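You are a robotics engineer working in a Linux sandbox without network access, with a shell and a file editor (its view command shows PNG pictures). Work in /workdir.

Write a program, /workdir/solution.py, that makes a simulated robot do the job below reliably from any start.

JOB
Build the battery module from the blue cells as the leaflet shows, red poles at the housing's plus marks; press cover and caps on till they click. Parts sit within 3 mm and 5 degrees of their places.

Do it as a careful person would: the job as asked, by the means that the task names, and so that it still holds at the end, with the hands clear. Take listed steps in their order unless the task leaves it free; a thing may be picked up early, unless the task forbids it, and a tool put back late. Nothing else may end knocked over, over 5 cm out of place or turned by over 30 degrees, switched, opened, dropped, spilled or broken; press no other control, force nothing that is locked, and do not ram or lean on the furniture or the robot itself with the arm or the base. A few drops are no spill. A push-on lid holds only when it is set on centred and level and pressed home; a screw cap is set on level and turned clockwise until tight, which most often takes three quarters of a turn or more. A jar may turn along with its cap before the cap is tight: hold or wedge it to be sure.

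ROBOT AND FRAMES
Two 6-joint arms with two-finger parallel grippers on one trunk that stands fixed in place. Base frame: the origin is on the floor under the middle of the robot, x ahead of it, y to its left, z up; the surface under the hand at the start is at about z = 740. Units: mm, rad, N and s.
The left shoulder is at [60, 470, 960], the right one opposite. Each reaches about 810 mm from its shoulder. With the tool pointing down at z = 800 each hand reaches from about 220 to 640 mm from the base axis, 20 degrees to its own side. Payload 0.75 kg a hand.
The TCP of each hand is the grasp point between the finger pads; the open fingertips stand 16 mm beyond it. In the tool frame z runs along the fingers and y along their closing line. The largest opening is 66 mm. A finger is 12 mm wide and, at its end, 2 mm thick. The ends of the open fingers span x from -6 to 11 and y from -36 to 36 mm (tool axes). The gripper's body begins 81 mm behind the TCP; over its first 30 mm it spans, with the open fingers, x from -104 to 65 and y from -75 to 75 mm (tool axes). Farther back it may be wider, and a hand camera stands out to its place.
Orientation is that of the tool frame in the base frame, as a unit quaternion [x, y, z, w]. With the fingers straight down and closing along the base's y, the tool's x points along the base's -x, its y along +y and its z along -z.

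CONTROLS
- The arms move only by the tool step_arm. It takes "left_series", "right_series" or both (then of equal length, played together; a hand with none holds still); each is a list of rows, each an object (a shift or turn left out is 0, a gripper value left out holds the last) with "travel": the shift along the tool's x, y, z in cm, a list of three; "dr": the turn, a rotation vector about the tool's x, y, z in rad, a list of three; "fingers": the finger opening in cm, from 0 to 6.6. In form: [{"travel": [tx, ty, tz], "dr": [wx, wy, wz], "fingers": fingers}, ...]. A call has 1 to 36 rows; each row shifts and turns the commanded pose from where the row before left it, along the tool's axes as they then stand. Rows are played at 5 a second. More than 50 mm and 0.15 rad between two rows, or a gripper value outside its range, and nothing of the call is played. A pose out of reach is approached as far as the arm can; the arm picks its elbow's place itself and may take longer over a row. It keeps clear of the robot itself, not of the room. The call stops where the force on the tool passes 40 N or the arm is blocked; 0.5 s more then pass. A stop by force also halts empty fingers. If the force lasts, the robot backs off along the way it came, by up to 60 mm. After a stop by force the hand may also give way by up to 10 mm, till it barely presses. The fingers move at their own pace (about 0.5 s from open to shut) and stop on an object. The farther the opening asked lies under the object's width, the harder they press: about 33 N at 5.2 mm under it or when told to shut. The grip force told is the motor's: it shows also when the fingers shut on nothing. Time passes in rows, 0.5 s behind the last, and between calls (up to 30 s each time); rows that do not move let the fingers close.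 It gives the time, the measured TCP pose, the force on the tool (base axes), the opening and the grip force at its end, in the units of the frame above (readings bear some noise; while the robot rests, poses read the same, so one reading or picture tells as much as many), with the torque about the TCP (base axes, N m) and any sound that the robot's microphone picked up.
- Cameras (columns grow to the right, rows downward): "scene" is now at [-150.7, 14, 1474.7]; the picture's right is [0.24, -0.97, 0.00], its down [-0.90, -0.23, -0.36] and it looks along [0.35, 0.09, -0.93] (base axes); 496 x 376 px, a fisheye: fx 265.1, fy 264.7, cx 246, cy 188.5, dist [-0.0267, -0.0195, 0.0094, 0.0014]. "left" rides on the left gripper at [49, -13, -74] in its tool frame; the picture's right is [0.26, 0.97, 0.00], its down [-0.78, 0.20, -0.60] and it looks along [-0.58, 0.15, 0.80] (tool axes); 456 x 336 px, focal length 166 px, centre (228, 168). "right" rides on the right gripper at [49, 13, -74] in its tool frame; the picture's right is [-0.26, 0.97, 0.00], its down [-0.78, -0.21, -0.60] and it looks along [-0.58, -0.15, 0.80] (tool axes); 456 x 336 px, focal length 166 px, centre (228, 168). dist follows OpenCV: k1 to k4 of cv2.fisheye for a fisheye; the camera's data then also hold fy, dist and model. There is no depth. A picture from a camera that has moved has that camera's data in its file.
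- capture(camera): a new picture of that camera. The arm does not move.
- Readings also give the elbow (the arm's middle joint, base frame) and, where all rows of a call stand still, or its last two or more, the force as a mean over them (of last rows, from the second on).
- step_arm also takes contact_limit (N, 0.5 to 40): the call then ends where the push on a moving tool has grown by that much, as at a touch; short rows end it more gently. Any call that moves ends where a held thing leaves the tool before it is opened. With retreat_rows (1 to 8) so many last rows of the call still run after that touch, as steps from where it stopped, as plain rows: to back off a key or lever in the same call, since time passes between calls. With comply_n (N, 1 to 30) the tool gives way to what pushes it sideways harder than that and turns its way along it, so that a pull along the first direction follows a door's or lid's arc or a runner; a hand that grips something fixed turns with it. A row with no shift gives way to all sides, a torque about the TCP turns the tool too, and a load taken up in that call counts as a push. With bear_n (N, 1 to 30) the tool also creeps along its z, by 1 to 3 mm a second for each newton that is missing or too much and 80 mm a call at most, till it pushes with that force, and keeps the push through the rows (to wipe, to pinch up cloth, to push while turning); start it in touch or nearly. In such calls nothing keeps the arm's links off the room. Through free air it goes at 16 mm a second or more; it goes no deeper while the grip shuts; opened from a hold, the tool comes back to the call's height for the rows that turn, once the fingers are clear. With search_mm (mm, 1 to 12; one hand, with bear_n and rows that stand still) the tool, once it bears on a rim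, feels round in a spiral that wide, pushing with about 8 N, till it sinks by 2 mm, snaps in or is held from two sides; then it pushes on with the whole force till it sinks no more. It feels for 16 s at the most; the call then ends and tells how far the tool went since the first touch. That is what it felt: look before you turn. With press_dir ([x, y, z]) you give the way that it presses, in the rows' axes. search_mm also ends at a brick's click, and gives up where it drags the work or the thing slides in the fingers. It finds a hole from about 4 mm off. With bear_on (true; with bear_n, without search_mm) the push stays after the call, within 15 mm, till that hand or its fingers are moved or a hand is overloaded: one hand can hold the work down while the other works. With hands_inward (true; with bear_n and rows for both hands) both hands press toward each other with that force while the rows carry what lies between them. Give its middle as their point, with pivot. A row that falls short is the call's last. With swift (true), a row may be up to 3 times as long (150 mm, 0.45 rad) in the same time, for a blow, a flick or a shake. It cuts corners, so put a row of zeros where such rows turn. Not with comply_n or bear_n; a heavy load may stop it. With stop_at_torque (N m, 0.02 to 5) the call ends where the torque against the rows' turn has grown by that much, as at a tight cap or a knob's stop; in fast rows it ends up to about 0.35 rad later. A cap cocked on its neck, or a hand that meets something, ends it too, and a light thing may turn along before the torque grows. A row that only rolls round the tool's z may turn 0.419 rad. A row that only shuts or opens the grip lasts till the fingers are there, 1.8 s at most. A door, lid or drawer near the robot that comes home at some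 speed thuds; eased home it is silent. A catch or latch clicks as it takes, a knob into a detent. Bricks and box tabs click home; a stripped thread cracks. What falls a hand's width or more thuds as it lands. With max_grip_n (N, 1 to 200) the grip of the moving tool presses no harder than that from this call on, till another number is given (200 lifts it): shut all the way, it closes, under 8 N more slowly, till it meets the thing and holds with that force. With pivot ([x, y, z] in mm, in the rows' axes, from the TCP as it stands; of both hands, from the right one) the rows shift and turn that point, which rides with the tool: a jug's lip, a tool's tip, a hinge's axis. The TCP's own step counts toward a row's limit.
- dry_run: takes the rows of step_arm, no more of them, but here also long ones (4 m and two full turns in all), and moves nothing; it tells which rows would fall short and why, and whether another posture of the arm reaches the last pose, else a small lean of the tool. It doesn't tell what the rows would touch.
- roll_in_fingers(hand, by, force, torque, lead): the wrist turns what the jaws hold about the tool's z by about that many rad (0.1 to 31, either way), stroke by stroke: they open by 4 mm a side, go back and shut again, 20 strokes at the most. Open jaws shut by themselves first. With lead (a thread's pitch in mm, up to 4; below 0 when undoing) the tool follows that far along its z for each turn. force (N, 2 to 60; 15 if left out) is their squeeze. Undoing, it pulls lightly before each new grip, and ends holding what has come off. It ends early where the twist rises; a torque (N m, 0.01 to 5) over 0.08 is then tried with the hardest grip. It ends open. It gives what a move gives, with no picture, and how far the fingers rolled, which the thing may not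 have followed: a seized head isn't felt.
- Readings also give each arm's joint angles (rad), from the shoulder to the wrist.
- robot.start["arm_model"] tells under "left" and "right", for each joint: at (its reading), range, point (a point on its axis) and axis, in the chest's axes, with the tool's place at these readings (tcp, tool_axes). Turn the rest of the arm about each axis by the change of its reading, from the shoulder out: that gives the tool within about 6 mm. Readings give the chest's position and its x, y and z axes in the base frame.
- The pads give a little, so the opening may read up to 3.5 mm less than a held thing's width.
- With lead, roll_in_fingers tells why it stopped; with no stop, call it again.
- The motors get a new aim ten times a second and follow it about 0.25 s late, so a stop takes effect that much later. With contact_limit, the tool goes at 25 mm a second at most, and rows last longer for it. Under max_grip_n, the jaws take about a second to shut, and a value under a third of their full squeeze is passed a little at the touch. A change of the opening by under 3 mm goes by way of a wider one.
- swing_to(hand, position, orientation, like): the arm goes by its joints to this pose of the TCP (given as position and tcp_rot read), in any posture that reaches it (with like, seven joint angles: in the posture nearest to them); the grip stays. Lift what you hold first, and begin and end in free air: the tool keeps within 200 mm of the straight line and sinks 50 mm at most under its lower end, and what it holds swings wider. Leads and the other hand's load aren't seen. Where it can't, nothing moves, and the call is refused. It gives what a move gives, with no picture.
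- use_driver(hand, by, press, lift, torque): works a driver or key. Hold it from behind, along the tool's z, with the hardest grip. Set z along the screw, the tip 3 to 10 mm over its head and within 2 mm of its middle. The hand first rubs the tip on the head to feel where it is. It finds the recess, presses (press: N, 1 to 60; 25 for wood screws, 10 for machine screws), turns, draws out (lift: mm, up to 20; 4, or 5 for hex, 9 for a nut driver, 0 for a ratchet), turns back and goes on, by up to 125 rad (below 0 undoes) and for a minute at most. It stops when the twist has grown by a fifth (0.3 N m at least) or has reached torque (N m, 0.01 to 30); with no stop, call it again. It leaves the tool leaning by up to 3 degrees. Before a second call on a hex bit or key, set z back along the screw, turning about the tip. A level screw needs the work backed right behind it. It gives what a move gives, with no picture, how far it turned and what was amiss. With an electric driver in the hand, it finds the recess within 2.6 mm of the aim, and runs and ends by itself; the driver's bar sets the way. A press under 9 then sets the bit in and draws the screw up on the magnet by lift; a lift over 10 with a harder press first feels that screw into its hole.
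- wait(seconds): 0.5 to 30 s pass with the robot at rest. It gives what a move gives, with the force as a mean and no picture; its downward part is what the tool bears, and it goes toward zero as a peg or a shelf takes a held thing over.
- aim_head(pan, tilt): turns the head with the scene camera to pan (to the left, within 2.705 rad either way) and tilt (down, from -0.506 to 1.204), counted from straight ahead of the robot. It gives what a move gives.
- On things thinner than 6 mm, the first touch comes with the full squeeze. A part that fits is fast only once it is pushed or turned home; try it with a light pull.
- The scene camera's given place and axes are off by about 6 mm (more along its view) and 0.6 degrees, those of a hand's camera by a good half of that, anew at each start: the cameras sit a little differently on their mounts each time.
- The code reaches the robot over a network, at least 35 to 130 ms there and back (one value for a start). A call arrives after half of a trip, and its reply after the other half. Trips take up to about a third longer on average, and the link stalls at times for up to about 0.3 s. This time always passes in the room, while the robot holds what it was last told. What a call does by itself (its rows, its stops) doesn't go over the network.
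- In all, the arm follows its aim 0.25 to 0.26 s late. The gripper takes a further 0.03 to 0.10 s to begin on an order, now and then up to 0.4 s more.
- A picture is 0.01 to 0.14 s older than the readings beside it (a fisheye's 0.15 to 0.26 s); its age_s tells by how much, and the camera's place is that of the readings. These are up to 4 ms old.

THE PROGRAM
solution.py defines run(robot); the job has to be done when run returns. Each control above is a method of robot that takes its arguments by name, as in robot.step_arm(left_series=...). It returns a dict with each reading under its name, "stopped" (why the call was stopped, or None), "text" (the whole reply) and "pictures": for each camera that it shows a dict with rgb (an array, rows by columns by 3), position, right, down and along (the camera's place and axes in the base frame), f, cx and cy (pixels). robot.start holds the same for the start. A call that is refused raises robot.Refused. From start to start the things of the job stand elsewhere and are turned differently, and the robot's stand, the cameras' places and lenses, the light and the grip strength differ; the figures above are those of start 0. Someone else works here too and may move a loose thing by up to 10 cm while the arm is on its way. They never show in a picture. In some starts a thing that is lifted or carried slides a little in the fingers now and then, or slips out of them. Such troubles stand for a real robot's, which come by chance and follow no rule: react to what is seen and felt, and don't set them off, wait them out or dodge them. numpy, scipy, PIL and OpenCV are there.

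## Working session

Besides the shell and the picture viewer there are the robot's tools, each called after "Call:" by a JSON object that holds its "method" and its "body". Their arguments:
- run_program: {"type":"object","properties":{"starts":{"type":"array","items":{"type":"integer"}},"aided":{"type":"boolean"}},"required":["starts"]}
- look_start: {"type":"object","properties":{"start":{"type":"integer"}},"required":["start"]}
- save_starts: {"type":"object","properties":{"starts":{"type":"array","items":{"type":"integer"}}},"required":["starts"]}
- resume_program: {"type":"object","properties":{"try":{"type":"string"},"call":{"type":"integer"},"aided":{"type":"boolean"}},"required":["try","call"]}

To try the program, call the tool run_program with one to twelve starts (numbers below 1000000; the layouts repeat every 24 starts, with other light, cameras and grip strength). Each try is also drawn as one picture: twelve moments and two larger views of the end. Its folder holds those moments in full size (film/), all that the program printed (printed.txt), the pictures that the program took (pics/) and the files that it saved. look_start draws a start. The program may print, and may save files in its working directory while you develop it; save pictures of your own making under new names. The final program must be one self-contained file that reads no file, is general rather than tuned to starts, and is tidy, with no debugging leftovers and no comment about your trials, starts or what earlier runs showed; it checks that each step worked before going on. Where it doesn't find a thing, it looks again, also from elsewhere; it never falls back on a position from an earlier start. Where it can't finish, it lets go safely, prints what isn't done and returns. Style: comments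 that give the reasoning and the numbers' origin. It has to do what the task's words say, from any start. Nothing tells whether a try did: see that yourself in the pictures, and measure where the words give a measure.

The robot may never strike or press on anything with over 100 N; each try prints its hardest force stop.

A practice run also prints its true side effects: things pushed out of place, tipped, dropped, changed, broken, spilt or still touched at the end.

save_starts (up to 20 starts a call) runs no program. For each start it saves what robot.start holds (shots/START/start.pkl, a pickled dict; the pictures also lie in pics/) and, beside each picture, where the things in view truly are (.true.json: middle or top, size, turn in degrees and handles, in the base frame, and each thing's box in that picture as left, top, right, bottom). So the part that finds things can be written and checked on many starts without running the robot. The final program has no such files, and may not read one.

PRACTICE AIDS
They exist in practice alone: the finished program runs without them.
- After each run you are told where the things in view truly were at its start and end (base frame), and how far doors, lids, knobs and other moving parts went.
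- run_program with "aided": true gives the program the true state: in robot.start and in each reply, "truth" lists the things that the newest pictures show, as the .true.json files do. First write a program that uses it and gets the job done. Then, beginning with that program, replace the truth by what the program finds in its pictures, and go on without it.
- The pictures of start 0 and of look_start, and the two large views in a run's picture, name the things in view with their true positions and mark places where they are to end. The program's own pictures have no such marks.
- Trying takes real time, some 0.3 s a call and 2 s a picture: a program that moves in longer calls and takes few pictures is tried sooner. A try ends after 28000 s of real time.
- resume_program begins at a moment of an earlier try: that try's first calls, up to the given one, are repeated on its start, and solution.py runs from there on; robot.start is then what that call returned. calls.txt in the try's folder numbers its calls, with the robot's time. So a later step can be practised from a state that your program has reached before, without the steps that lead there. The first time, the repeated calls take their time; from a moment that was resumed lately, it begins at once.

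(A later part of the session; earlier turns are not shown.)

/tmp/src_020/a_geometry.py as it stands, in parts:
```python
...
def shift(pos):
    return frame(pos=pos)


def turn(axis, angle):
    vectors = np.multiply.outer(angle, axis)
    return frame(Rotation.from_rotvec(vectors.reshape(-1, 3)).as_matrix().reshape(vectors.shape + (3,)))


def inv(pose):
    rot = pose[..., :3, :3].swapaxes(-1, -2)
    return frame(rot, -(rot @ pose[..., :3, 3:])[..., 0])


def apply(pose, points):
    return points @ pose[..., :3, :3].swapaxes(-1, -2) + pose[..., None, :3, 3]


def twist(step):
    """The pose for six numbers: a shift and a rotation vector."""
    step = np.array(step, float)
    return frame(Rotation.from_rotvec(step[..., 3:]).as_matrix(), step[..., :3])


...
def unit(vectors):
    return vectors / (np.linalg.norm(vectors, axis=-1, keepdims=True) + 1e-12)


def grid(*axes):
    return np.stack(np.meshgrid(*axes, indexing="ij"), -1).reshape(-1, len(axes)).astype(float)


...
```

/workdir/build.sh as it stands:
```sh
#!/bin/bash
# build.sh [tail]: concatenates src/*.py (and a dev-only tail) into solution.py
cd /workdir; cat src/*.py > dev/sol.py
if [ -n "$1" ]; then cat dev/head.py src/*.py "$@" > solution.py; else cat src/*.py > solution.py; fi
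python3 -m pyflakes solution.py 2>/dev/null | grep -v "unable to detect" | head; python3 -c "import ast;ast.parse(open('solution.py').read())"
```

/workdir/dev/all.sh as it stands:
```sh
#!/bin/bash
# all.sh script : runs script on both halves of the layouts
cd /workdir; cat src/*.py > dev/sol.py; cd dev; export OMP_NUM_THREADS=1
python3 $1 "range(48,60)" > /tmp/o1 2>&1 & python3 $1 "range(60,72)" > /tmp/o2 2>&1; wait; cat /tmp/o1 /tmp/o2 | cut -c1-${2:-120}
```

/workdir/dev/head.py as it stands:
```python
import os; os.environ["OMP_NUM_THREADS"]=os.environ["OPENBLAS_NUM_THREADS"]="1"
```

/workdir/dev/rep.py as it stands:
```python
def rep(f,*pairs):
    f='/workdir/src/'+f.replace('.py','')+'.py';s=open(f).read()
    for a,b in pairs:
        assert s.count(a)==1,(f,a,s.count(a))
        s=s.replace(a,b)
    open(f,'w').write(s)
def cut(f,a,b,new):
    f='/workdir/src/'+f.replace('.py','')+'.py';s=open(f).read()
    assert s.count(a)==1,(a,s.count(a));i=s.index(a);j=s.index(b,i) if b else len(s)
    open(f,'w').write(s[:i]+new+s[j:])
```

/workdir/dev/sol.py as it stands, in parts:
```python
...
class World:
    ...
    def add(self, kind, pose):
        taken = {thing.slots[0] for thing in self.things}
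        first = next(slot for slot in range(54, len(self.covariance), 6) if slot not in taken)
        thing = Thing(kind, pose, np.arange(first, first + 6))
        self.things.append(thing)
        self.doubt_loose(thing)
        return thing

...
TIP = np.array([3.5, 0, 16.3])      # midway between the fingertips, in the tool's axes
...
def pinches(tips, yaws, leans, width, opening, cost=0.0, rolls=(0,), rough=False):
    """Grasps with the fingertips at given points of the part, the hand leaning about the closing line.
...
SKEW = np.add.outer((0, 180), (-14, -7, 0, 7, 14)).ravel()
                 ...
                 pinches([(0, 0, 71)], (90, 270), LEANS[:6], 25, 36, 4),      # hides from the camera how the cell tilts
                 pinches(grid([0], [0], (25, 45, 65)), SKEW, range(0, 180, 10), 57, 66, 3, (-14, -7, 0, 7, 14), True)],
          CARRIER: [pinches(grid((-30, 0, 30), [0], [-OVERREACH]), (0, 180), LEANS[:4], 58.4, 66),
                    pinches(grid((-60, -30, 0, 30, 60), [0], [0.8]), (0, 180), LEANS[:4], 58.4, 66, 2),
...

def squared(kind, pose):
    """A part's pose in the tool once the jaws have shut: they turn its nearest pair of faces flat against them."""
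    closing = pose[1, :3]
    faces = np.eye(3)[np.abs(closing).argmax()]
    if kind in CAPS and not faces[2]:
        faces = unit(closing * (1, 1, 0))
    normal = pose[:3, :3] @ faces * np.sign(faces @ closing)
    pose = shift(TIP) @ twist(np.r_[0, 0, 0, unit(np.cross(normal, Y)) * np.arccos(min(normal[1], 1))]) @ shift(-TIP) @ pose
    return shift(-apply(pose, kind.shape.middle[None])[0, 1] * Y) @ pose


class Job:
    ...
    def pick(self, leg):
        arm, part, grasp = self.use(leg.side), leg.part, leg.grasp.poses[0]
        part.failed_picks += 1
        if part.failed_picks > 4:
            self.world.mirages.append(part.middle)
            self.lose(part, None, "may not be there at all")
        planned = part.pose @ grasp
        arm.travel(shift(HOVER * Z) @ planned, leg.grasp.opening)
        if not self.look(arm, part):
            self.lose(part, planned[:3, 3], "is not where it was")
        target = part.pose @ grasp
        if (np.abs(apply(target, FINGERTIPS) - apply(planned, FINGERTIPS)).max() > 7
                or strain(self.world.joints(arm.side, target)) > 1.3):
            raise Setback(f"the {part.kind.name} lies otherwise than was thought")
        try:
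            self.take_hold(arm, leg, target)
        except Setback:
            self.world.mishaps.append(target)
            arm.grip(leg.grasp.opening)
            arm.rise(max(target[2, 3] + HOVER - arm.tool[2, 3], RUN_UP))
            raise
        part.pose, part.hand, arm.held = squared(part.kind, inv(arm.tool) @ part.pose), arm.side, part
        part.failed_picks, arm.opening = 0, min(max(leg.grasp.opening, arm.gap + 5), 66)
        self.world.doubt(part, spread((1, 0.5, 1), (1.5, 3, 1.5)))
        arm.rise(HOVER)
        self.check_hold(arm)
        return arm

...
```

```bash
cd /workdir/dev; cat > /tmp/e.py <<'EOF'
from rep import *
rep('e_plans',
("""                 pinches(grid([0], [0], (25, 45, 65)), SKEW, range(0, 180, 10), 57, 66, 3, (-14, -7, 0, 7, 14), True)],
""","""                 pinches(grid([0], [0], (25, 45, 65)), SKEW, range(0, 180, 10), 57, 66, 3, (-14, -7, 0, 7, 14), True),
                 pinches(grid([0], [0], (45, 70)), np.add.outer((90, 270), range(-30, 31, 10)).ravel(),
                         range(0, 100, 10), 31, 58, 3, (-7, 0, 7), True)],
"""))
rep('g_job',
('''def squared(kind, pose):
    """A part's pose in the tool once the jaws have shut: they turn its nearest pair of faces flat against them."""
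''','''def squared(kind, pose, gap):
    """A part's pose in the tool once the jaws have shut.

    They turn its nearest pair of faces flat against them, unless their gap tells that it has stuck askew.
    """
'''),
('''    pose = shift(TIP) @ twist(np.r_[0, 0, 0, unit(np.cross(normal, Y)) * np.arccos(min(normal[1], 1))]) @ shift(-TIP) @ pose
''','''    flat = shift(TIP) @ turn(unit(np.cross(normal, Y)), np.arccos(min(normal[1], 1))) @ shift(-TIP) @ pose
    if gap < np.ptp(apply(flat, kind.shape.corners)[:, 1]) + 2.5:
        pose = flat
'''),
("squared(part.kind, inv(arm.tool) @ part.pose), arm.side, part","squared(part.kind, inv(arm.tool) @ part.pose, arm.gap), arm.side, part"))
EOF
PYTHONPATH=. python3 /tmp/e.py; cat ../src/a_geometry.py
```

```text
"""Builds the battery module as its leaflet shows.

Every part is described by a few convex solids. The program finds those solids in the pictures and fits them, together
with the errors of the arms and cameras, in one Kalman filter. A planner picks a grasp that works both where a part lies
and where it belongs, with stops on the mat where no single grasp does. Units: mm, rad, N; poses are 4 x 4 matrices.
"""
from copy import deepcopy
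from dataclasses import dataclass, field, replace
from functools import cached_property
from itertools import product

import cv2
import numpy as np
from scipy.spatial import ConvexHull
from scipy.spatial.transform import Rotation

TABLE = 740.0
SIDES = ("left", "right")
X, Y, Z = np.eye(3)
DEG = np.pi / 180


class Setback(Exception):
    """A step did not work out; the part is looked for again and the step is repeated."""

    def __init__(self, what, tries=1):
        super().__init__(what)
        self.tries = tries      # how many of the step's tries this uses up


# ---------------------------------------------------------------------------------------------------------------- poses

def frame(rot=np.eye(3), pos=(0, 0, 0)):
    rot, pos = np.asarray(rot), np.asarray(pos, float)
    pose = np.zeros(np.broadcast_shapes(rot.shape[:-2], pos.shape[:-1]) + (4, 4))
    pose[..., :3, :3], pose[..., :3, 3], pose[..., 3, 3] = rot, pos, 1
    return pose


def shift(pos):
    return frame(pos=pos)


def turn(axis, angle):
    vectors = np.multiply.outer(angle, axis)
    return frame(Rotation.from_rotvec(vectors.reshape(-1, 3)).as_matrix().reshape(vectors.shape + (3,)))


def inv(pose):
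    rot = pose[..., :3, :3].swapaxes(-1, -2)
    return frame(rot, -(rot @ pose[..., :3, 3:])[..., 0])


def apply(pose, points):
    return points @ pose[..., :3, :3].swapaxes(-1, -2) + pose[..., None, :3, 3]


def twist(step):
    """The pose for six numbers: a shift and a rotation vector."""
    step = np.array(step, float)
    return frame(Rotation.from_rotvec(step[..., 3:]).as_matrix(), step[..., :3])


def untwist(pose):
    return np.concatenate([pose[..., :3, 3], Rotation.from_matrix(pose[..., :3, :3]).as_rotvec()], -1)


def adjoint(pose):
    """Carries a small twist from the pose's own axes into those that the pose is given in."""
    rot = pose[:3, :3]
    return np.block([[rot, np.cross(pose[:3, 3], rot.T).T], [np.zeros((3, 3)), rot]])


def spread(mm, degrees):
    """Six standard deviations from one or three for the shift and one or three for the turn."""
    return np.r_[np.ones(3) * mm, np.ones(3) * degrees * DEG]


def unit(vectors):
    return vectors / (np.linalg.norm(vectors, axis=-1, keepdims=True) + 1e-12)


def grid(*axes):
    return np.stack(np.meshgrid(*axes, indexing="ij"), -1).reshape(-1, len(axes)).astype(float)


def ramp(value, none, full):
    return np.clip((value - none) / (full - none), 0, 1)


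def both(value):
    return -value, value


# ------------------------------------------------------------------------------------------------------- arm kinematics
# Lengths and joint ranges are those of robot.start["arm_model"]. The left arm's three roll joints count the other way
# round; the program flips them when it reads them, so that one set of formulas serves both arms.

SHOULDER = {"left": np.array([60.0, 470, 960]), "right": np.array([60.0, -470, 960])}
UPPER_ARM = np.array([59.5, 0, 300])
FOREARM = 300.0
HAND = 199.75
LINKS = (np.zeros(3), np.zeros(3), UPPER_ARM, FOREARM * Z, np.zeros(3), np.zeros(3))
AXES = (Z, Y, Y, Z, Y, Z)
DOWN = turn(Y, np.pi)


def read_joints(reply, side):
    sense = -1 if side == "left" else 1
    return np.delete(reply[side + "_joint angles"], 2) * np.array([sense, 1, 1, sense, 1, sense])


def chain(joints):
    """The frames of the six joints and of the tool, seen from the shoulder."""
    frames = [np.eye(4)]
    for link, axis, angle in zip(LINKS, AXES, np.moveaxis(joints, -1, 0)):
        frames.append(frames[-1] @ shift(link) @ turn(axis, angle))
    return frames[1:] + [frames[-1] @ shift(HAND * Z)]


def jacobian(joints):
    """The tool's twist, in its own axes, for a turn of each joint."""
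    *frames, tool = chain(joints)
    return np.array([adjoint(inv(tool) @ joint)[:, 3:] @ axis for joint, axis in zip(frames, AXES)]).T


def solve_joints(tool):
    """Joint angles for tool poses seen from the shoulder: elbow up, wrist bent downward.

    A pose out of reach gives a straight elbow, which strain() rules out.
    """
    wrist = tool[..., :3, 3] - HAND * tool[..., :3, 2]
    upper, kink = np.linalg.norm(UPPER_ARM), np.arctan2(UPPER_ARM[0], UPPER_ARM[2])
    bend = np.arccos(np.clip(((wrist ** 2).sum(-1) - upper ** 2 - FOREARM ** 2) / (2 * upper * FOREARM), -1, 1))
    swing = np.arctan2(wrist[..., 1], wrist[..., 0])
    lean = (np.arctan2(np.hypot(wrist[..., 0], wrist[..., 1]), wrist[..., 2])
            - np.arctan2(FOREARM * np.sin(bend), upper + FOREARM * np.cos(bend)))
    rest = turn(Y, -lean - bend) @ turn(Z, -swing) @ tool
    return np.stack([swing, lean - kink, bend + kink, np.arctan2(rest[..., 1, 2], rest[..., 0, 2]),
                     np.arccos(np.clip(rest[..., 2, 2], -1, 1)), np.arctan2(rest[..., 2, 1], -rest[..., 2, 0])], -1)


def strain(joints):
    """0 for an easy posture, 1 at the border of the usable ones.

    The borders are the joints' ranges, and a nearly straight elbow or wrist, where the arm follows its rows badly.
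    """
    low = np.array([-2.0, -1.7, 0.5, -2.95, 0.25, -2.95])
    high = np.array([2.0, 1.217, 2.9, 2.95, 2.13, 2.95])
    margin = np.array([0.2, 0.1, 0.45, 0.3, 0.35, 0.2])
    return np.maximum(1 - np.minimum(joints - low, high - joints) / margin, 0).max(-1)
```

```bash
cd /workdir; cat src/*.py > dev/sol.py; cd dev; ./all.sh tjob.py 260 2>&1 | tail -40
```

```text
48 20s l12 l0 l12 l0 l12 l l12 r30D l0 l12 l12 r38 r30 l45 r12 r38 l22 r22
49 21s [cop[572  91]l~] [sil[609 207]l~] l12 l22 l30 l12 l22 l r22 r30D l12 l30 r30 r45 r45 l0 l30 r30 l0 r22
50 26s r55 l38 l r22 l l38 l~ r22 [cel[644 332]l~:19] r r12 r12 r30 r12 r12 r30x r12x r38 r45 r12 r38 r22
51 23s [sil[585  79]l~] l12 l0 l12 l0 l0 l12 r l0 l0 l30 l30 rx l12 rx l12 l12 l22 l38 l22 l22
52 21s l12 l22 l30 l12 l22 l l38 r0 r30 r12 r12 r30x r38 l12 l38 r22 r38 r22
53 28s [sil[397 -27]r~] [red[610 -44]r] l22 l38 r0 l38 l r12 l r12 r12D r30 r22 r12 r22 r12 r30 r12 r12 r38 r38
54 22s [car[600 -59]r~:15] l12 l22 l30 l12 l22 [cel[289 388]l~:19] l r22 r30 l12 r45 r30 r38 r30 l0 r12 r38 l38 r22
55 24s l12 l22 l30 l12 [cel[257 230]l~:18] l l22 [cel[606 165]l~:18] l r22 r r22 l30x r22 r12 r22 r12 r30 l45 r22 l0 r0
56 19s l12 l22 l30 l12 l22 l r22 l22 l12x r45 r30 r38 r30 r~ l0 r12 r38 l0 l38
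57 22s [cop[608 -16]r~] l22 l38 l r0 l38 l r22 l~ r12 r12D l30 r22 r12 r38x r22 l22 r0 r12 l22 l r0
58 24s [cov[660 -92]r~] l22 l38 l r30 l38 l r38 [cel[682 198]l~:25] r r30 r r30 l30 r45 r38x r45x r22 r l22 r12 r38 l22 r55
59 26s [cop[ 609 -120]r~] [cop[575  17]l~:130] l22 l38 l r12 l38 l45 l~ r12 r12D r30 r22 r12 r22 l38 r~ l12 r12 r12 l22 r22
60 30s r38 l38 l r12 l38 l r22 l r12 r12D r38 r22 r12 r30 r12 l12 r12 r22 l22 l r0
61 22s [red[575  44]l~:15] l12 l30 r38 l22 l38 l r22 r30D l22 r30 r22 l12 r22 r45 r12 r30 l0 r22
62 19s [cop[ 694 -304]r~] l12 l22 l30 l12 l22 l38 r12 l12 r22 r12 l12 l38x l12 r12 r12 l38 r0
63 23s [cop[545  49]l~] l12 l0 l12 l0 l0 [cel[249 415]l~:18] l l22 r30D l12 l0 r30 l12x r22 l0 l12 r38 l22 l22
64 28s [cop[554 -41]r~] [sil[562 113]l~] [red[523   9]l] l12 l12 l22 l0 l12 l l22 r22D l12 l12 r12 r30 r12 l0 r12 r22 l0 r0
65 26s [sil[613 -42]r~] l22 l38 l r12 l38 r38 [cel[656 348]l~:18] r r0 r12D r30 r22 r12 r12 r0 l12 r0 r12 r38 r0
66 24s [cop[608 -31]r~] l22 l38 l r12 l38 l r12 l~ r12 r12D r30 r22 r12 l22 r12x l12 r0 r12 r38 r55
67 22s [cop[579 -81]r] l22 l38 l r12 l38 l r12 l r12 r12 r30 r22 r12 r22 r38x l12 r12 r22 l22 r22
68 18s [sil[543  50]l~] l12 l0 l12 l0 l0 [cel[595 303]l~:17] l l12 r30 l0 l30x r30 l30x r45x l12 l12 r30 l22 l22
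69 21s [sil[ 674 -123]r~] [sil[588 114]l~] l12 l0 l12 l0 l12 l12 r l22 l0 l0 rx l12 rx l12 rx l12 l12 l12 r l30 l22 l22
70 22s r45 l38 l r22 l l38 l r12 [cel[273 291]l~:18] r r12 r22 r30 r22 r12 r12 r30 r30 r12 r12 l22 r0
Setback: no copper strap is to be seen
71 22s [cop[604  -8]r~:18] l12 l22 l30 l38 l l22 l~ r22 l22 l12x r38 r30 r38 r FAIL copper strap l12 r22 l22 r l0 r22
```

```bash
cd /workdir; cat src/d_world.py | head -300
```

```text
# ---------------------------------------------------------------------------------------------------- what is known where

MOUNTS = {side: shift((48.6, -sign * 12.85, -73.8)) @ turn(Z, sign * 165.165 * DEG) @ turn(Y, 36.63 * DEG)
          @ turn(Z, -np.pi / 2) for side, sign in zip(SIDES, (1, -1))}      # the hand cameras as the task gives them

# An arm's 24 errors: the zero of each joint, the place of its base, a lasting twist of the tool, and a drifting one for
# whatever changes with posture and load. Their sizes were measured by comparing readings with pictures.
DRIFT = spread(0.7, 0.15)
ARM_DOUBT = np.r_[np.array([1.2, 0.6, 0.6, 3, 3, 4]) * DEG, spread((5, 5, 2.5), 0.35), spread((1, 1, 2), 0.35), DRIFT]
CAMERA_DOUBT = {"left": ARM_DOUBT, "right": ARM_DOUBT, "scene": spread((5, 5, 9), 0.6)}
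CAMERA_SLOTS = {"left": np.arange(24), "right": np.arange(24, 48), "scene": np.arange(48, 54)}
MOST_THINGS = 24

# How the work station is furnished, seen from the housing (x, y, degrees). The pictures refine these places.
NEIGHBOURS = ((TRAY, -305, -20, 0), (RACK, 300, 95, 0), (BIN, 440, 360, 2), (CLIPBOARD, -520, 360, 86))


@dataclass(eq=False)
class Thing:
    kind: Kind
    pose: np.ndarray            # in the base frame; while held, in the tool's
    slots: np.ndarray           # its rows in the filter
    hand: str = None
    built_in: bool = False
    failed_picks: int = 0

    @property
    def middle(self):
        return apply(self.pose, self.kind.shape.middle[None])[0]


class Relief:
    """The height of everything on the table, on a 1 mm grid."""
    CORNER, SIZE = np.array([100, -800]), np.array([900, 1600])
    RADII = (0, 2, 4, 6, 8, 12, 18, 32)

    def __init__(self, things):
        self.heights = np.zeros(self.SIZE, np.uint8)
        # The robot keeps its hands off its own beam (x < 190, 105 mm high) and shoulders, as dry_run shows.
        self.heights[:90] = 105
        self.heights[:50, 230:430] = self.heights[:50, 1170:1370] = 255
        for thing in things:
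            shape = thing.kind.shape
            for corners, planes in zip(shape.solids, shape.planes):
                self.add_solid(apply(thing.pose, corners), planes @ inv(thing.pose))

    def add_solid(self, corners, planes):
        low = np.clip(np.floor(corners[:, :2].min(0)).astype(int) - self.CORNER, 0, self.SIZE - 1)
        high = np.clip(np.ceil(corners[:, :2].max(0)).astype(int) - self.CORNER + 1, low + 1, self.SIZE)
        patch = self.heights[low[0]:high[0], low[1]:high[1]]
        mask = np.zeros_like(patch)
        outline = cv2.convexHull(np.round(corners[:, :2] - self.CORNER - low)[:, ::-1].astype(np.int32))
        cv2.fillConvexPoly(mask, outline, 1)
        x, y = np.ogrid[low[0]:high[0], low[1]:high[1]]
        top = np.full(patch.shape, corners[:, 2].max())
        for a, b, c, d in planes[planes[:, 2] > 0.25]:
            top = np.minimum(top, -(a * (x + self.CORNER[0]) + b * (y + self.CORNER[1]) + d) / c)
        np.maximum(patch, np.clip(top - TABLE + 0.5, 0, 255).astype(np.uint8) * mask, out=patch)

    def cells(self, points):
        index = np.clip(points[..., :2] + (0.5 - self.CORNER), 0, self.SIZE - 1).astype(int)
        return index[..., 0], index[..., 1]

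    def height(self, points, within=0):
        return TABLE + (self.widened[..., self.RADII.index(within)] if within else self.heights)[self.cells(points)]

    @cached_property
    def widened(self):
        """The greatest height within each of RADII."""
        layers = [self.heights]
        for step in np.diff(self.RADII):
            layers.append(cv2.dilate(layers[-1], np.uint8(np.hypot(*np.mgrid[-step:step + 1, -step:step + 1]) < step + 0.3)))
        return np.stack(layers, -1)

    def clearance(self, points):
        """About how far each point is from anything, up to 32 mm; below 0 inside."""
        above = (points[..., 2:] - TABLE).astype(np.float32) - self.widened[self.cells(points)]
        return np.minimum(above, np.float32(self.RADII)).max(-1)


class World:
    """The things on the table and the errors of arms and cameras, with their joint covariance."""

    def __init__(self):
        self.things, self.mat = [], None
        self.mishaps = []       # tool poses at which something went wrong
        self.mirages = []       # places where a part seemed to lie but could not be picked up
        self.mounts = dict(MOUNTS)
        self.errors = {camera: np.zeros(len(slots)) for camera, slots in CAMERA_SLOTS.items()}
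        self.seen_at = {side: np.zeros(6) for side in SIDES}
        self.covariance = np.zeros((54 + 6 * MOST_THINGS,) * 2)
        self.rng = np.random.default_rng(0)
        self.doubt_cameras()

    # ---- bookkeeping

    def reset(self, slots, doubt):
        self.covariance[slots], self.covariance[:, slots] = 0, 0
        self.covariance[slots, slots] = doubt ** 2

    def doubt_cameras(self, share=1):
        for camera, slots in CAMERA_SLOTS.items():
            self.reset(slots, CAMERA_DOUBT[camera] * (share if camera in SIDES else 1))

    def doubt(self, thing, doubt, afresh=True):
        """Sets or widens the uncertainty of a thing; doubt is about its middle, in the axes its pose is given in."""
        if afresh:
            self.reset(thing.slots, np.zeros(6))
        carry = adjoint(inv(thing.pose) @ shift(thing.middle)) * doubt
        self.covariance[np.ix_(thing.slots, thing.slots)] += carry @ carry.T

    def doubt_loose(self, thing):
        """The uncertainty of a thing just found. One that lies flat on the mat has its height and tilt from the mat."""
        flat = (thing.kind in FIXTURES or thing.kind not in (CELL, CARRIER) and thing.pose[2, 2] > 0.99999
                and abs(thing.pose[2, 3] - TABLE) < 0.1)
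        self.doubt(thing, spread((6, 6, 0.2), (0.1, 0.1, 6)) if flat else spread(4, 5))

    def add(self, kind, pose):
        taken = {thing.slots[0] for thing in self.things}
        first = next(slot for slot in range(54, len(self.covariance), 6) if slot not in taken)
        thing = Thing(kind, pose, np.arange(first, first + 6))
        self.things.append(thing)
        self.doubt_loose(thing)
        return thing

    def tie(self, thing, base, pose, doubt):
        """An update of the filter from knowing that a thing rests on another one at about this pose."""
        rows = np.zeros((6, len(self.covariance)))
        rows[:, thing.slots], rows[:, base.slots] = np.eye(6), -adjoint(inv(thing.pose) @ base.pose)
        gain = self.covariance @ rows.T @ np.linalg.inv(rows @ self.covariance @ rows.T + np.diag(doubt ** 2))
        self.covariance -= gain @ rows @ self.covariance
        self.correct(gain @ untwist(inv(thing.pose) @ pose))

    def correct(self, change):
        for camera, slots in CAMERA_SLOTS.items():
            self.errors[camera] = self.errors[camera] + change[slots]
        for thing in self.things:
            thing.pose = thing.pose @ twist(change[thing.slots])

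    def saved(self):
        return deepcopy(([thing.pose for thing in self.things], self.errors, self.seen_at, self.covariance))

    def restore(self, saved):
        poses, self.errors, self.seen_at, self.covariance = deepcopy(saved)
        for thing, pose in zip(self.things, poses):
            thing.pose = pose

    @property
    def housing(self):
        return self.things[0]

    def all_of(self, kind):
        return [thing for thing in self.things if thing.kind is kind]

    def relief(self, *without):
        return Relief([thing for thing in self.things if not thing.hand and thing not in without])

    # ---- the arms as they truly are

    def ends(self, side):
        errors = self.errors[side]
        return shift(SHOULDER[side]) @ twist(errors[6:12]), twist(errors[12:18] + errors[18:])

    def tool(self, side, joints):
        base, tip = self.ends(side)
        return base @ chain(joints + self.errors[side][:6])[-1] @ tip

    def joints(self, side, tool):
        """What the joints have to read for the tool truly to be at these poses."""
        base, tip = self.ends(side)
        joints = solve_joints(inv(base) @ tool @ inv(tip)) - self.errors[side][:6]
        return (joints + np.pi) % (2 * np.pi) - np.pi

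    def place_camera(self, picture):
        """Updates the picture's pose. Returns how its errors move the camera, as twists in the camera's axes."""
        side = picture.camera
        if side == "scene":
            picture.pose = picture.told @ twist(self.errors[side])
            return np.eye(6)
        tool = self.tool(side, picture.joints)
        picture.pose = tool @ self.mounts[side]
        return adjoint(inv(self.mounts[side])) @ np.c_[
            jacobian(picture.joints + self.errors[side][:6]), adjoint(inv(tool) @ self.ends(side)[0]), np.eye(6), np.eye(6)]

    # ---- fitting to pictures

    def seen_from(self, picture, thing):
        return inv(self.mounts[thing.hand] if thing.hand else picture.pose) @ thing.pose

    def scene(self, picture, things=None):
        """The things, the mat and the camera's own fingers, posed as the camera sees them."""
        scene = [(thing.kind.shape, self.seen_from(picture, thing))
                 for thing in (self.things if things is None else things)]
        scene.append((self.mat, inv(picture.pose)))
        return scene + self.fingers(picture)

    def fingers(self, picture):
        return [(shape, inv(self.mounts[picture.camera]) @ shift(sign * picture.gap / 2 * Y))
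                for shape, sign in zip(FINGERS, both(1)) if picture.camera in SIDES]

    def backdrop(self, picture, without=None, around=None):
        return Backdrop(picture, self.scene(picture, [thing for thing in self.things if thing is not without]), around)

    def fit_mount(self, pictures):
        """Finds where a hand camera sits from the outline of its fingers: a grid search, then an edge fit."""
        mount = self.mounts[pictures[0].camera] = self.mounts[pictures[0].camera].copy()

        def blades(views):
            for picture in views:
                scene = self.fingers(picture)
                for index, (_, pose) in enumerate(scene):
                    points, across, paints = picture.outline(scene, index)
                    tip = (paints[0] != paints[1]) & (points[:, 2] > -15)
                    yield picture, pose, (points[tip], across[tip], paints[:, tip])

        # The fingers have creases that look like their outline, but the mat never shows inside of them.
        past = cv2.GaussianBlur(np.max([picture.fits[MAT] for picture in pictures], 0), (0, 0), 1.2).astype(np.float32)
        offsets, contrast = grid(np.arange(-10, 11), np.arange(-10, 11), np.arange(-14, 15, 2)), 0
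        for picture, pose, (points, across, paints) in blades(pictures[:1]):
            outward = 2 * across * np.where(paints[0] == FINGER, 1, -1)[:, None]
            pixels = picture.project(apply(pose, points) - (offsets @ mount[:3, :3])[:, None])
            outer, inner = (cv2.remap(past, (pixels + step).astype(np.float32), None, cv2.INTER_LINEAR)
                            for step in (outward, -outward))
            contrast = contrast + (outer - inner).sum(1)
        mount[:3, 3] += offsets[contrast.argmax()]
        for reach in (3, 2, 2):
            equations = [picture.edge_equations(pose, outline, reach) for picture, pose, outline in blades(pictures)]
            mount[:3, 3] -= np.linalg.solve(sum(e[0] for e in equations)[:3, :3], sum(e[1] for e in equations)[:3])

    def aim_roughly(self, picture, covariance):
        """The twist of the camera, drawn from its covariance, under which the known things' paints fit best."""
        rays = picture.rays(grid(np.arange(1, picture.size[0], 3), np.arange(1, picture.size[1], 3)))
        depth, paint, _ = cast(self.scene(picture), rays)
        paints = paint.reshape(-1, len(range(1, picture.size[1], 3))).astype(np.uint8)
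        fingers = cv2.resize((paints.T == FINGER).astype(np.float32), tuple(picture.size))
        border = cv2.morphologyEx(np.where(np.isin(paints, (UNKNOWN, FINGER)), MAT, paints), cv2.MORPH_GRADIENT,
                                  np.ones((5, 5))).ravel() > 0
        chosen = self.rng.permutation(np.flatnonzero(border & ~np.isin(paint, (UNKNOWN, FINGER))))[:900]
        if len(chosen) < 100:
            return np.zeros(6)
        points, paint = rays[chosen] * depth[chosen, None], paint[chosen]
        best, root = np.zeros((1, 6)), np.linalg.cholesky(covariance)
        for count, scale, blur in ((2500, 1.4, 4), (600, 0.4, 3), (600, 0.25, 2), (400, 0.12, 1), (400, 0.06, 1)):
            soft = np.array([cv2.GaussianBlur(fit * (1 - fingers) + 140 * fingers, (0, 0), blur) for fit in picture.fits])
            steps = np.r_[best, np.resize(best, (count, 6)) + scale * self.rng.normal(size=(count, 6)) @ root.T]
            pixels = picture.project(apply(inv(twist(steps)).astype(np.float32), points.astype(np.float32)))
            column, row = np.moveaxis(np.clip(pixels + 0.5, 0, picture.size - 1).astype(int), -1, 0)
            score = np.where(picture.inside(pixels), soft[paint, row, column], 140).mean(1)
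            best = steps[np.argsort(0.1 * (np.linalg.solve(root, steps.T) ** 2).sum(0) - score)[:12]]
        return best[0]

    def drift(self, picture):
        """The drifting error fades into a new one as the joints move, over about 1 rad."""
        side = picture.camera
        kept = 0.98 * np.exp(-np.linalg.norm(picture.joints - self.seen_at[side]))
        slots, self.seen_at[side] = CAMERA_SLOTS[side][18:], picture.joints
        self.errors[side][18:] *= kept
        self.covariance[slots] *= kept
        self.covariance[:, slots] *= kept
        self.covariance[slots, slots] += (1 - kept ** 2) * DRIFT ** 2

    def observe(self, picture, without=()):
        """One update of the filter: the edges of all known things are drawn onto those of the picture.

        Returns for each thing in view the share of its edges that the picture bears out.
        """
        camera, own = picture.camera, CAMERA_SLOTS[picture.camera]
        if camera in SIDES:
            self.drift(picture)
        things = [thing for thing in self.things if thing not in without]
        errors, poses = self.errors[camera], [thing.pose for thing in things]
        change, prior = np.zeros(len(self.covariance)), self.covariance
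        moves = self.place_camera(picture)
        vague = moves @ prior[np.ix_(own, own)] @ moves.T
        if camera in SIDES and np.sqrt(np.trace(vague[3:, 3:])) > 0.8 * DEG:
            change[own] = prior[np.ix_(own, own)] @ moves.T @ np.linalg.solve(vague, self.aim_roughly(picture, vague))
        # Neighbouring edge points err alike, and the shapes are not exact: no single picture pins a thing down better
        # than to 0.15 mm and 0.15 degrees.
        floor = np.diag(spread(0.15, 0.15) ** -2)
        for turn_number, reach in enumerate((5, 4, 3, 2, 2)):
            self.errors[camera] = errors + change[own]
            for thing, pose in zip(things, poses):
                thing.pose = pose @ twist(change[thing.slots])
            moves = self.place_camera(picture)
            scene = self.scene(picture, things)
            if turn_number in (0, 2):
                outlines = [picture.outline(scene, index) for index in range(len(things))]
            weight, pull, agreement = np.zeros_like(prior), np.zeros_like(change), {}
            for thing, (_, pose), outline in zip(things, scene, outlines):
                if len(outline[0]) < 8:
                    continue
                matrix, vector, agreement[thing] = picture.edge_equations(pose, outline, reach)
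                if reach < 4 and agreement[thing] < 0.25:
                    continue
                soften = floor @ np.linalg.inv(floor + matrix)
                rows = np.zeros((6, len(prior)))
                rows[:, thing.slots] = np.eye(6)
                if not thing.hand:
```

```bash
cd /workdir; cat src/d_world.py | tail -n +301
```

```text
                    rows[:, own] = -adjoint(inv(pose)) @ moves
                weight += rows.T @ soften @ matrix @ rows
                pull += rows.T @ soften @ vector
            posterior = np.linalg.solve(np.eye(len(prior)) + prior @ weight, prior)
            change = posterior @ (pull + weight @ change)
        self.covariance = (posterior + posterior.T) / 2
        self.errors[camera] = errors
        for thing, pose in zip(things, poses):
            thing.pose = pose
        self.correct(change)
        self.place_camera(picture)
        return agreement

    # ---- finding things

    def find_mat(self, pictures):
        """Outlines the mat by a vote among the pictures, in which the closer ones count more."""
        places, votes = grid(np.arange(100, 1000, 3), np.arange(-800, 800, 3), [TABLE]), 0
        for picture in pictures:
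            self.place_camera(picture)
            seen = apply(inv(picture.pose), places).astype(np.float32)
            density = Backdrop(picture, self.fingers(picture)).gain(seen, MAT)[1]
            votes = votes + density * (picture.fit(MAT, picture.project(seen)) - 0.5)
        wide = cv2.morphologyEx(np.uint8(votes > 0).reshape(300, -1), cv2.MORPH_OPEN, np.ones((9, 9))).ravel() > 0
        if wide.sum() < 9000:
            raise Setback("the mat is not in view")
        outline = cv2.approxPolyDP(cv2.convexHull(places[wide, :2].astype(np.float32)), 4, True)[:, 0]
        self.mat = Shape([(np.array([(x, y, z) for x, y in outline for z in (TABLE - 1, TABLE - 0.3)]), MAT)])

    def inset(self, points):
        """How far inside the mat's edge each point lies."""
        sides = self.mat.planes[0][np.abs(self.mat.planes[0][:, 2]) < 0.5]
        return -(points[..., :2] @ sides[:, :2].T + sides[:, 3]).max(-1)

    def best_pose(self, kind, backdrops, place, rests, floors):
        """Tries a kind of thing near a place, in each rest on each floor. Returns the pose, its gain and its area."""
        shape, count = kind.shape, 240
        jitter = np.r_[np.ones(2) * (3 + 0.2 * shape.radius), 0]
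        found = []
        for rest, floor in product(rests, floors):
            seeds = kind.resting(rest, (*place[:2], floor) + jitter * self.rng.normal(size=(count, 3)),
                                 np.linspace(0, 2 * np.pi, count))
            found.append(climb(shape, backdrops, seeds, np.r_[0.6 * jitter, 0, 0, 12 * DEG], self.rng,
                               10 if len(rests) == 1 else 6))
        return max(found, key=lambda result: result[1])

    def polish(self, kind, backdrops, pose, gain, area):
        """Lets a part tilt and rise as well, and tries the poses that look almost the same. Returns the best."""
        shape = kind.shape
        if not kind.lookalikes:
            free = climb(shape, backdrops, pose[None].repeat(4, 0), spread(3, 10), self.rng)
            return free[0] if free[1] > gain + 0.25 * area else pose
        pose = climb(shape, backdrops, pose[None].repeat(12, 0), spread(5, 9), self.rng)[0]
        poses = [climb(shape, backdrops, (pose @ change)[None].repeat(3, 0), spread(2, 3), self.rng, 5)[0]
                 for change in kind.lookalikes]
        return max(poses, key=lambda pose: sum(backdrop.exact_score(kind, pose)[0] for backdrop in backdrops))

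    def find(self, kind, backdrops, near=None, unusual=False):
        """Looks in the pictures for one more thing of a kind, and adds it to the world and the backdrops.

        Places are ranked by how much of the kind's paint all pictures show there; the best few are tried in full.
        """
        relief = self.relief()
        xs, ys = np.arange(180, 790, 4), np.arange(-660, 680, 4)
        if near is not None:
            xs, ys = (np.arange(c - near[1], c + near[1], 3) for c in near[0][:2])
        places = grid(xs, ys, [0])
        # Small parts lie on whatever is there. Large ones lie on or near the mat, unless they fell onto the module.
        supports = [relief.height(places)] if kind in SMALL else [TABLE] + unusual * [relief.height(places, 18)]
        size = min(kind.shape.radius / 4, 16) / (xs[1] - xs[0])
        votes = []
        levels = {CELL: (14, 50), HOUSING: (30,)}.get(kind, (np.clip(kind.shape.middle[2], 4, 12),))
        for support, level in product(supports, levels):
            places[:, 2] = support + level
            gains = weights = 0
            for backdrop in backdrops:
                gain, density = backdrop.gain(apply(backdrop.view, places).astype(np.float32), kind.paint)
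                gains, weights = gains + np.maximum(gain, -0.3) * np.sqrt(density), weights + np.sqrt(density)
            vote = (gains / (weights + 0.3 + 0.03 * len(backdrops))).reshape(len(xs), len(ys))
            # Paint that goes on beyond the size of the part belongs to something else.
            votes.append(cv2.GaussianBlur(vote, (0, 0), size) - cv2.GaussianBlur(vote, (0, 0), 4 * size).clip(0))
        possible = self.inset(places) > 0
        if kind in SMALL:       # the next work station's things begin about 600 mm from the housing
            possible &= np.abs(places[:, 1] - self.housing.middle[1]) < 560
        if kind in SMALL and near is None:      # the housing's marks and clamps would pass for small parts
            possible &= (np.abs(apply(inv(self.housing.pose), places)[:, :2]) > (135, 50)).any(1)
        votes = np.where(possible, np.max(votes, 0).ravel(), -1)
        best, reach = (0.1, None), 0.7 * kind.shape.radius + 8
        for _ in range(5):
            place = places[votes.argmax()]
            if votes.max() < -0.12:
                break
            votes[np.linalg.norm(places - place, axis=1) < reach] = -1
            sights = np.array([backdrop.gain(apply(backdrop.view, place + 10 * Z[None]), kind.paint)[1][0]
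                               for backdrop in backdrops])
            views = [backdrops[index] for index in np.argsort(-sights)[:6] if sights[index] > 0]
            if not views:
                continue
            ground = relief.height(place + grid(*[(-4, 0, 4)] * 2, [0]))
            floors = [ground.min()] if kind in SMALL else [TABLE] + [ground.max()] * int(unusual and ground.max() > TABLE + 40)
            found = self.best_pose(kind, views, place, kind.rests if unusual else kind.rests[:kind.usual], floors)
            pose = found[0] if kind in FIXTURES else self.polish(kind, views, *found)
            gain, area, forfeit = sum(backdrop.exact_score(kind, pose) for backdrop in views)
            quality = (gain - 2 * forfeit) / (area + 20 + 6 * len(backdrops))
            middle = apply(pose, kind.shape.middle[None])[0]
            if any(np.linalg.norm(middle - mirage) < 40 for mirage in self.mirages):
                quality /= 2
            if quality > best[0] and self.inset(middle) > 2:
                best = quality, pose
            if best[0] > (0.5 if kind.count > 1 else 0.75):
                break
        if best[1] is None:
            return None
        thing = self.add(kind, best[1])
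        for backdrop in backdrops:
            backdrop.draw([(kind.shape, backdrop.view @ thing.pose)])
        return thing

    def backdrop_for(self, thing, picture, margin=0):
        """The thing's pose in the base frame, and the patch of the picture round it with all else drawn in."""
        pose, shape = picture.pose @ self.seen_from(picture, thing), thing.kind.shape
        return pose, self.backdrop(picture, thing, (apply(pose, shape.middle[None])[0], shape.radius + margin))

    def presence(self, thing, pictures):
        """How well the pictures bear out that the thing is where it is believed to be, from -1 to 1."""
        gain, area = 0, 20
        for pose, backdrop in (self.backdrop_for(thing, picture) for picture in pictures):
            gain, area = backdrop.exact_score(thing.kind, pose)[:2] + (gain, area)
        return gain / area

    def reacquire(self, thing, picture, steps):
        """Moves a thing to the pose nearby where its paints fit best. Returns whether they fit much better there."""
        pose, backdrop = self.backdrop_for(thing, picture, 4 * steps[0])
        found = climb(thing.kind.shape, [backdrop], pose[None].repeat(8, 0), steps, self.rng, 8)[0]
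        (before, area, _), (after, _, _) = (backdrop.exact_score(thing.kind, guess) for guess in (pose, found))
        thing.pose = thing.pose @ inv(pose) @ found
        self.doubt(thing, spread(3, 5))
        return after > before + 0.15 * area + 20

    def tell_apart(self, thing, pictures):
        """Takes on a pose that looks almost the same if 100 px or more speak for it. Returns whether there is one."""
        gains = sum(np.array([backdrop.exact_score(thing.kind, pose @ change)[0] for change in thing.kind.lookalikes])
                    for pose, backdrop in (self.backdrop_for(thing, picture, PITCH) for picture in pictures))
        if gains.max() < gains[0] + 100:
            return False
        thing.pose = thing.pose @ thing.kind.lookalikes[gains.argmax()]
        self.doubt(thing, spread(2, 3))
        return True

    def measure(self, part, picture):
        """Fits a part, and all else in view, to a close picture. Returns whether the part is there.

        Edges pull a part in only from about 3 mm away, so poses that its paints suggest are tried as well. The best fit
        is judged mostly by the edges, since silver on the white carrier hardly shows by its paint.
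        """
        for thing in self.things:
            if thing.kind in PARTS:     # any part may have been nudged a little
                self.doubt(thing, spread((0.1, 0.1, 0.02), (0.03, 0.03, 0.1)), afresh=False)
        self.doubt(part, spread(1, 1.5), afresh=False)
        start = self.saved()
        best = 0.5, start

        def fit():
            self.covariance = prior.copy()
            return self.observe(picture).get(part, 0) + 0.5 * np.clip(self.presence(part, [picture]), 0, 1)

        for steps in (None, spread(4, 7), spread(9, 20)):
            self.restore(start)
            self.place_camera(picture)
            # A small loose part has so few edges that other things could pass for it, unless its paints speak for it.
            unsettled = best[0] < 0.75 and (part.hand or part.kind not in SMALL)
            if steps is None or self.reacquire(part, picture, steps) or unsettled:
                prior = self.covariance
                score = fit()
                if steps is None and score < best[0]:       # the first fit may only have brought the right edges in reach
                    score = fit()
                if score > best[0] and (part.hand or self.inset(part.middle) > 0):
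                    best = score + 0.05, self.saved()
            if steps is not None and best[0] > 0.9:
                break
        self.restore(best[1])
        self.place_camera(picture)
        for _ in range(2):
            if best[1] is not start and part.kind.lookalikes and not part.hand and self.tell_apart(part, [picture]):
                self.observe(picture)
        return best[1] is not start

    def find_station(self, picture):
        """Finds mat and housing in a scene picture, then the fixtures that stand round the housing."""
        self.find_mat([picture])
        backdrop = self.backdrop(picture)
        housing = self.find(HOUSING, [backdrop])
        if not housing:
            raise Setback("the housing is not in view")
        if housing.pose[0, 1] < 0:      # its marks are too small to tell from here; they face the worker's side
            housing.pose = housing.pose @ turn(Z, np.pi)
        for _ in range(3):
            housing.pose = climb(HOUSING.shape, [self.backdrop(picture, housing)], housing.pose[None].repeat(12, 0),
                                 spread((8, 8, 0), (0, 0, 5)), self.rng)[0]
        self.observe(picture)
        for kind, x, y, yaw in NEIGHBOURS:
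            self.add(kind, housing.pose @ shift((x, y, -6)) @ turn(Z, yaw * DEG))
        doubt = spread((45, 45, 0), (0, 0, 10))
        seeds = housing.pose @ shift((20, 290, -6)) @ twist(doubt * self.rng.normal(size=(400, 6)))
        self.add(LEAFLET, climb(LEAFLET.shape, [self.backdrop(picture)], seeds, doubt / 2, self.rng)[0])
        self.observe(picture)

    def find_parts(self, pictures, kinds, **how):
        """Looks in the pictures for all parts of these kinds that are still missing."""
        for picture in pictures:
            self.place_camera(picture)
        backdrops = [self.backdrop(picture) for picture in pictures]
        for kind in kinds:
            while self.missing(kind) and self.find(kind, backdrops, **how):
                pass

    def missing(self, kind):
        return len(self.all_of(kind)) < kind.count

    def weed_out(self, things, pictures):
        """Forgets those of the things that the pictures don't bear out."""
        for picture in pictures:
            self.place_camera(picture)
        for thing in things:
            if thing.kind in PARTS and self.presence(thing, pictures) < 0.4:
                self.things.remove(thing)

    def take_stock(self, pictures):
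        """From a first round of pictures: the cameras' mounts, the arms' errors and the parts.

        The large parts sharpen the cameras' poses, which in turn brings out the small ones.
        """
        for side in SIDES:
            self.fit_mount([picture for picture in pictures if picture.camera == side])
        for kinds in ((CELL, CARRIER, COVER), PARTS, ()):
            for picture in pictures:
                self.observe(picture)
            self.find_mat(pictures)     # from the head alone, the table's front face passes for 16 mm more of mat
            for thing in self.things:
                if thing.kind.lookalikes and kinds:
                    self.tell_apart(thing, pictures)
            self.weed_out(self.things.copy(), pictures)
            if not kinds:
                break
            self.find_parts(pictures, kinds)
            # The same pictures are about to be used again; what they told before must not count twice.
            self.doubt_cameras(1 / 3)
            for thing in self.things:
                self.doubt_loose(thing)
```

```bash
cd /workdir; ./build.sh dev/tail.py; rm -rf /tmp/src_021; cp -r src /tmp/src_021; df -h /workdir | tail -1
```

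```text
/dev/vda        252G  8.4G   73G  11% /
```

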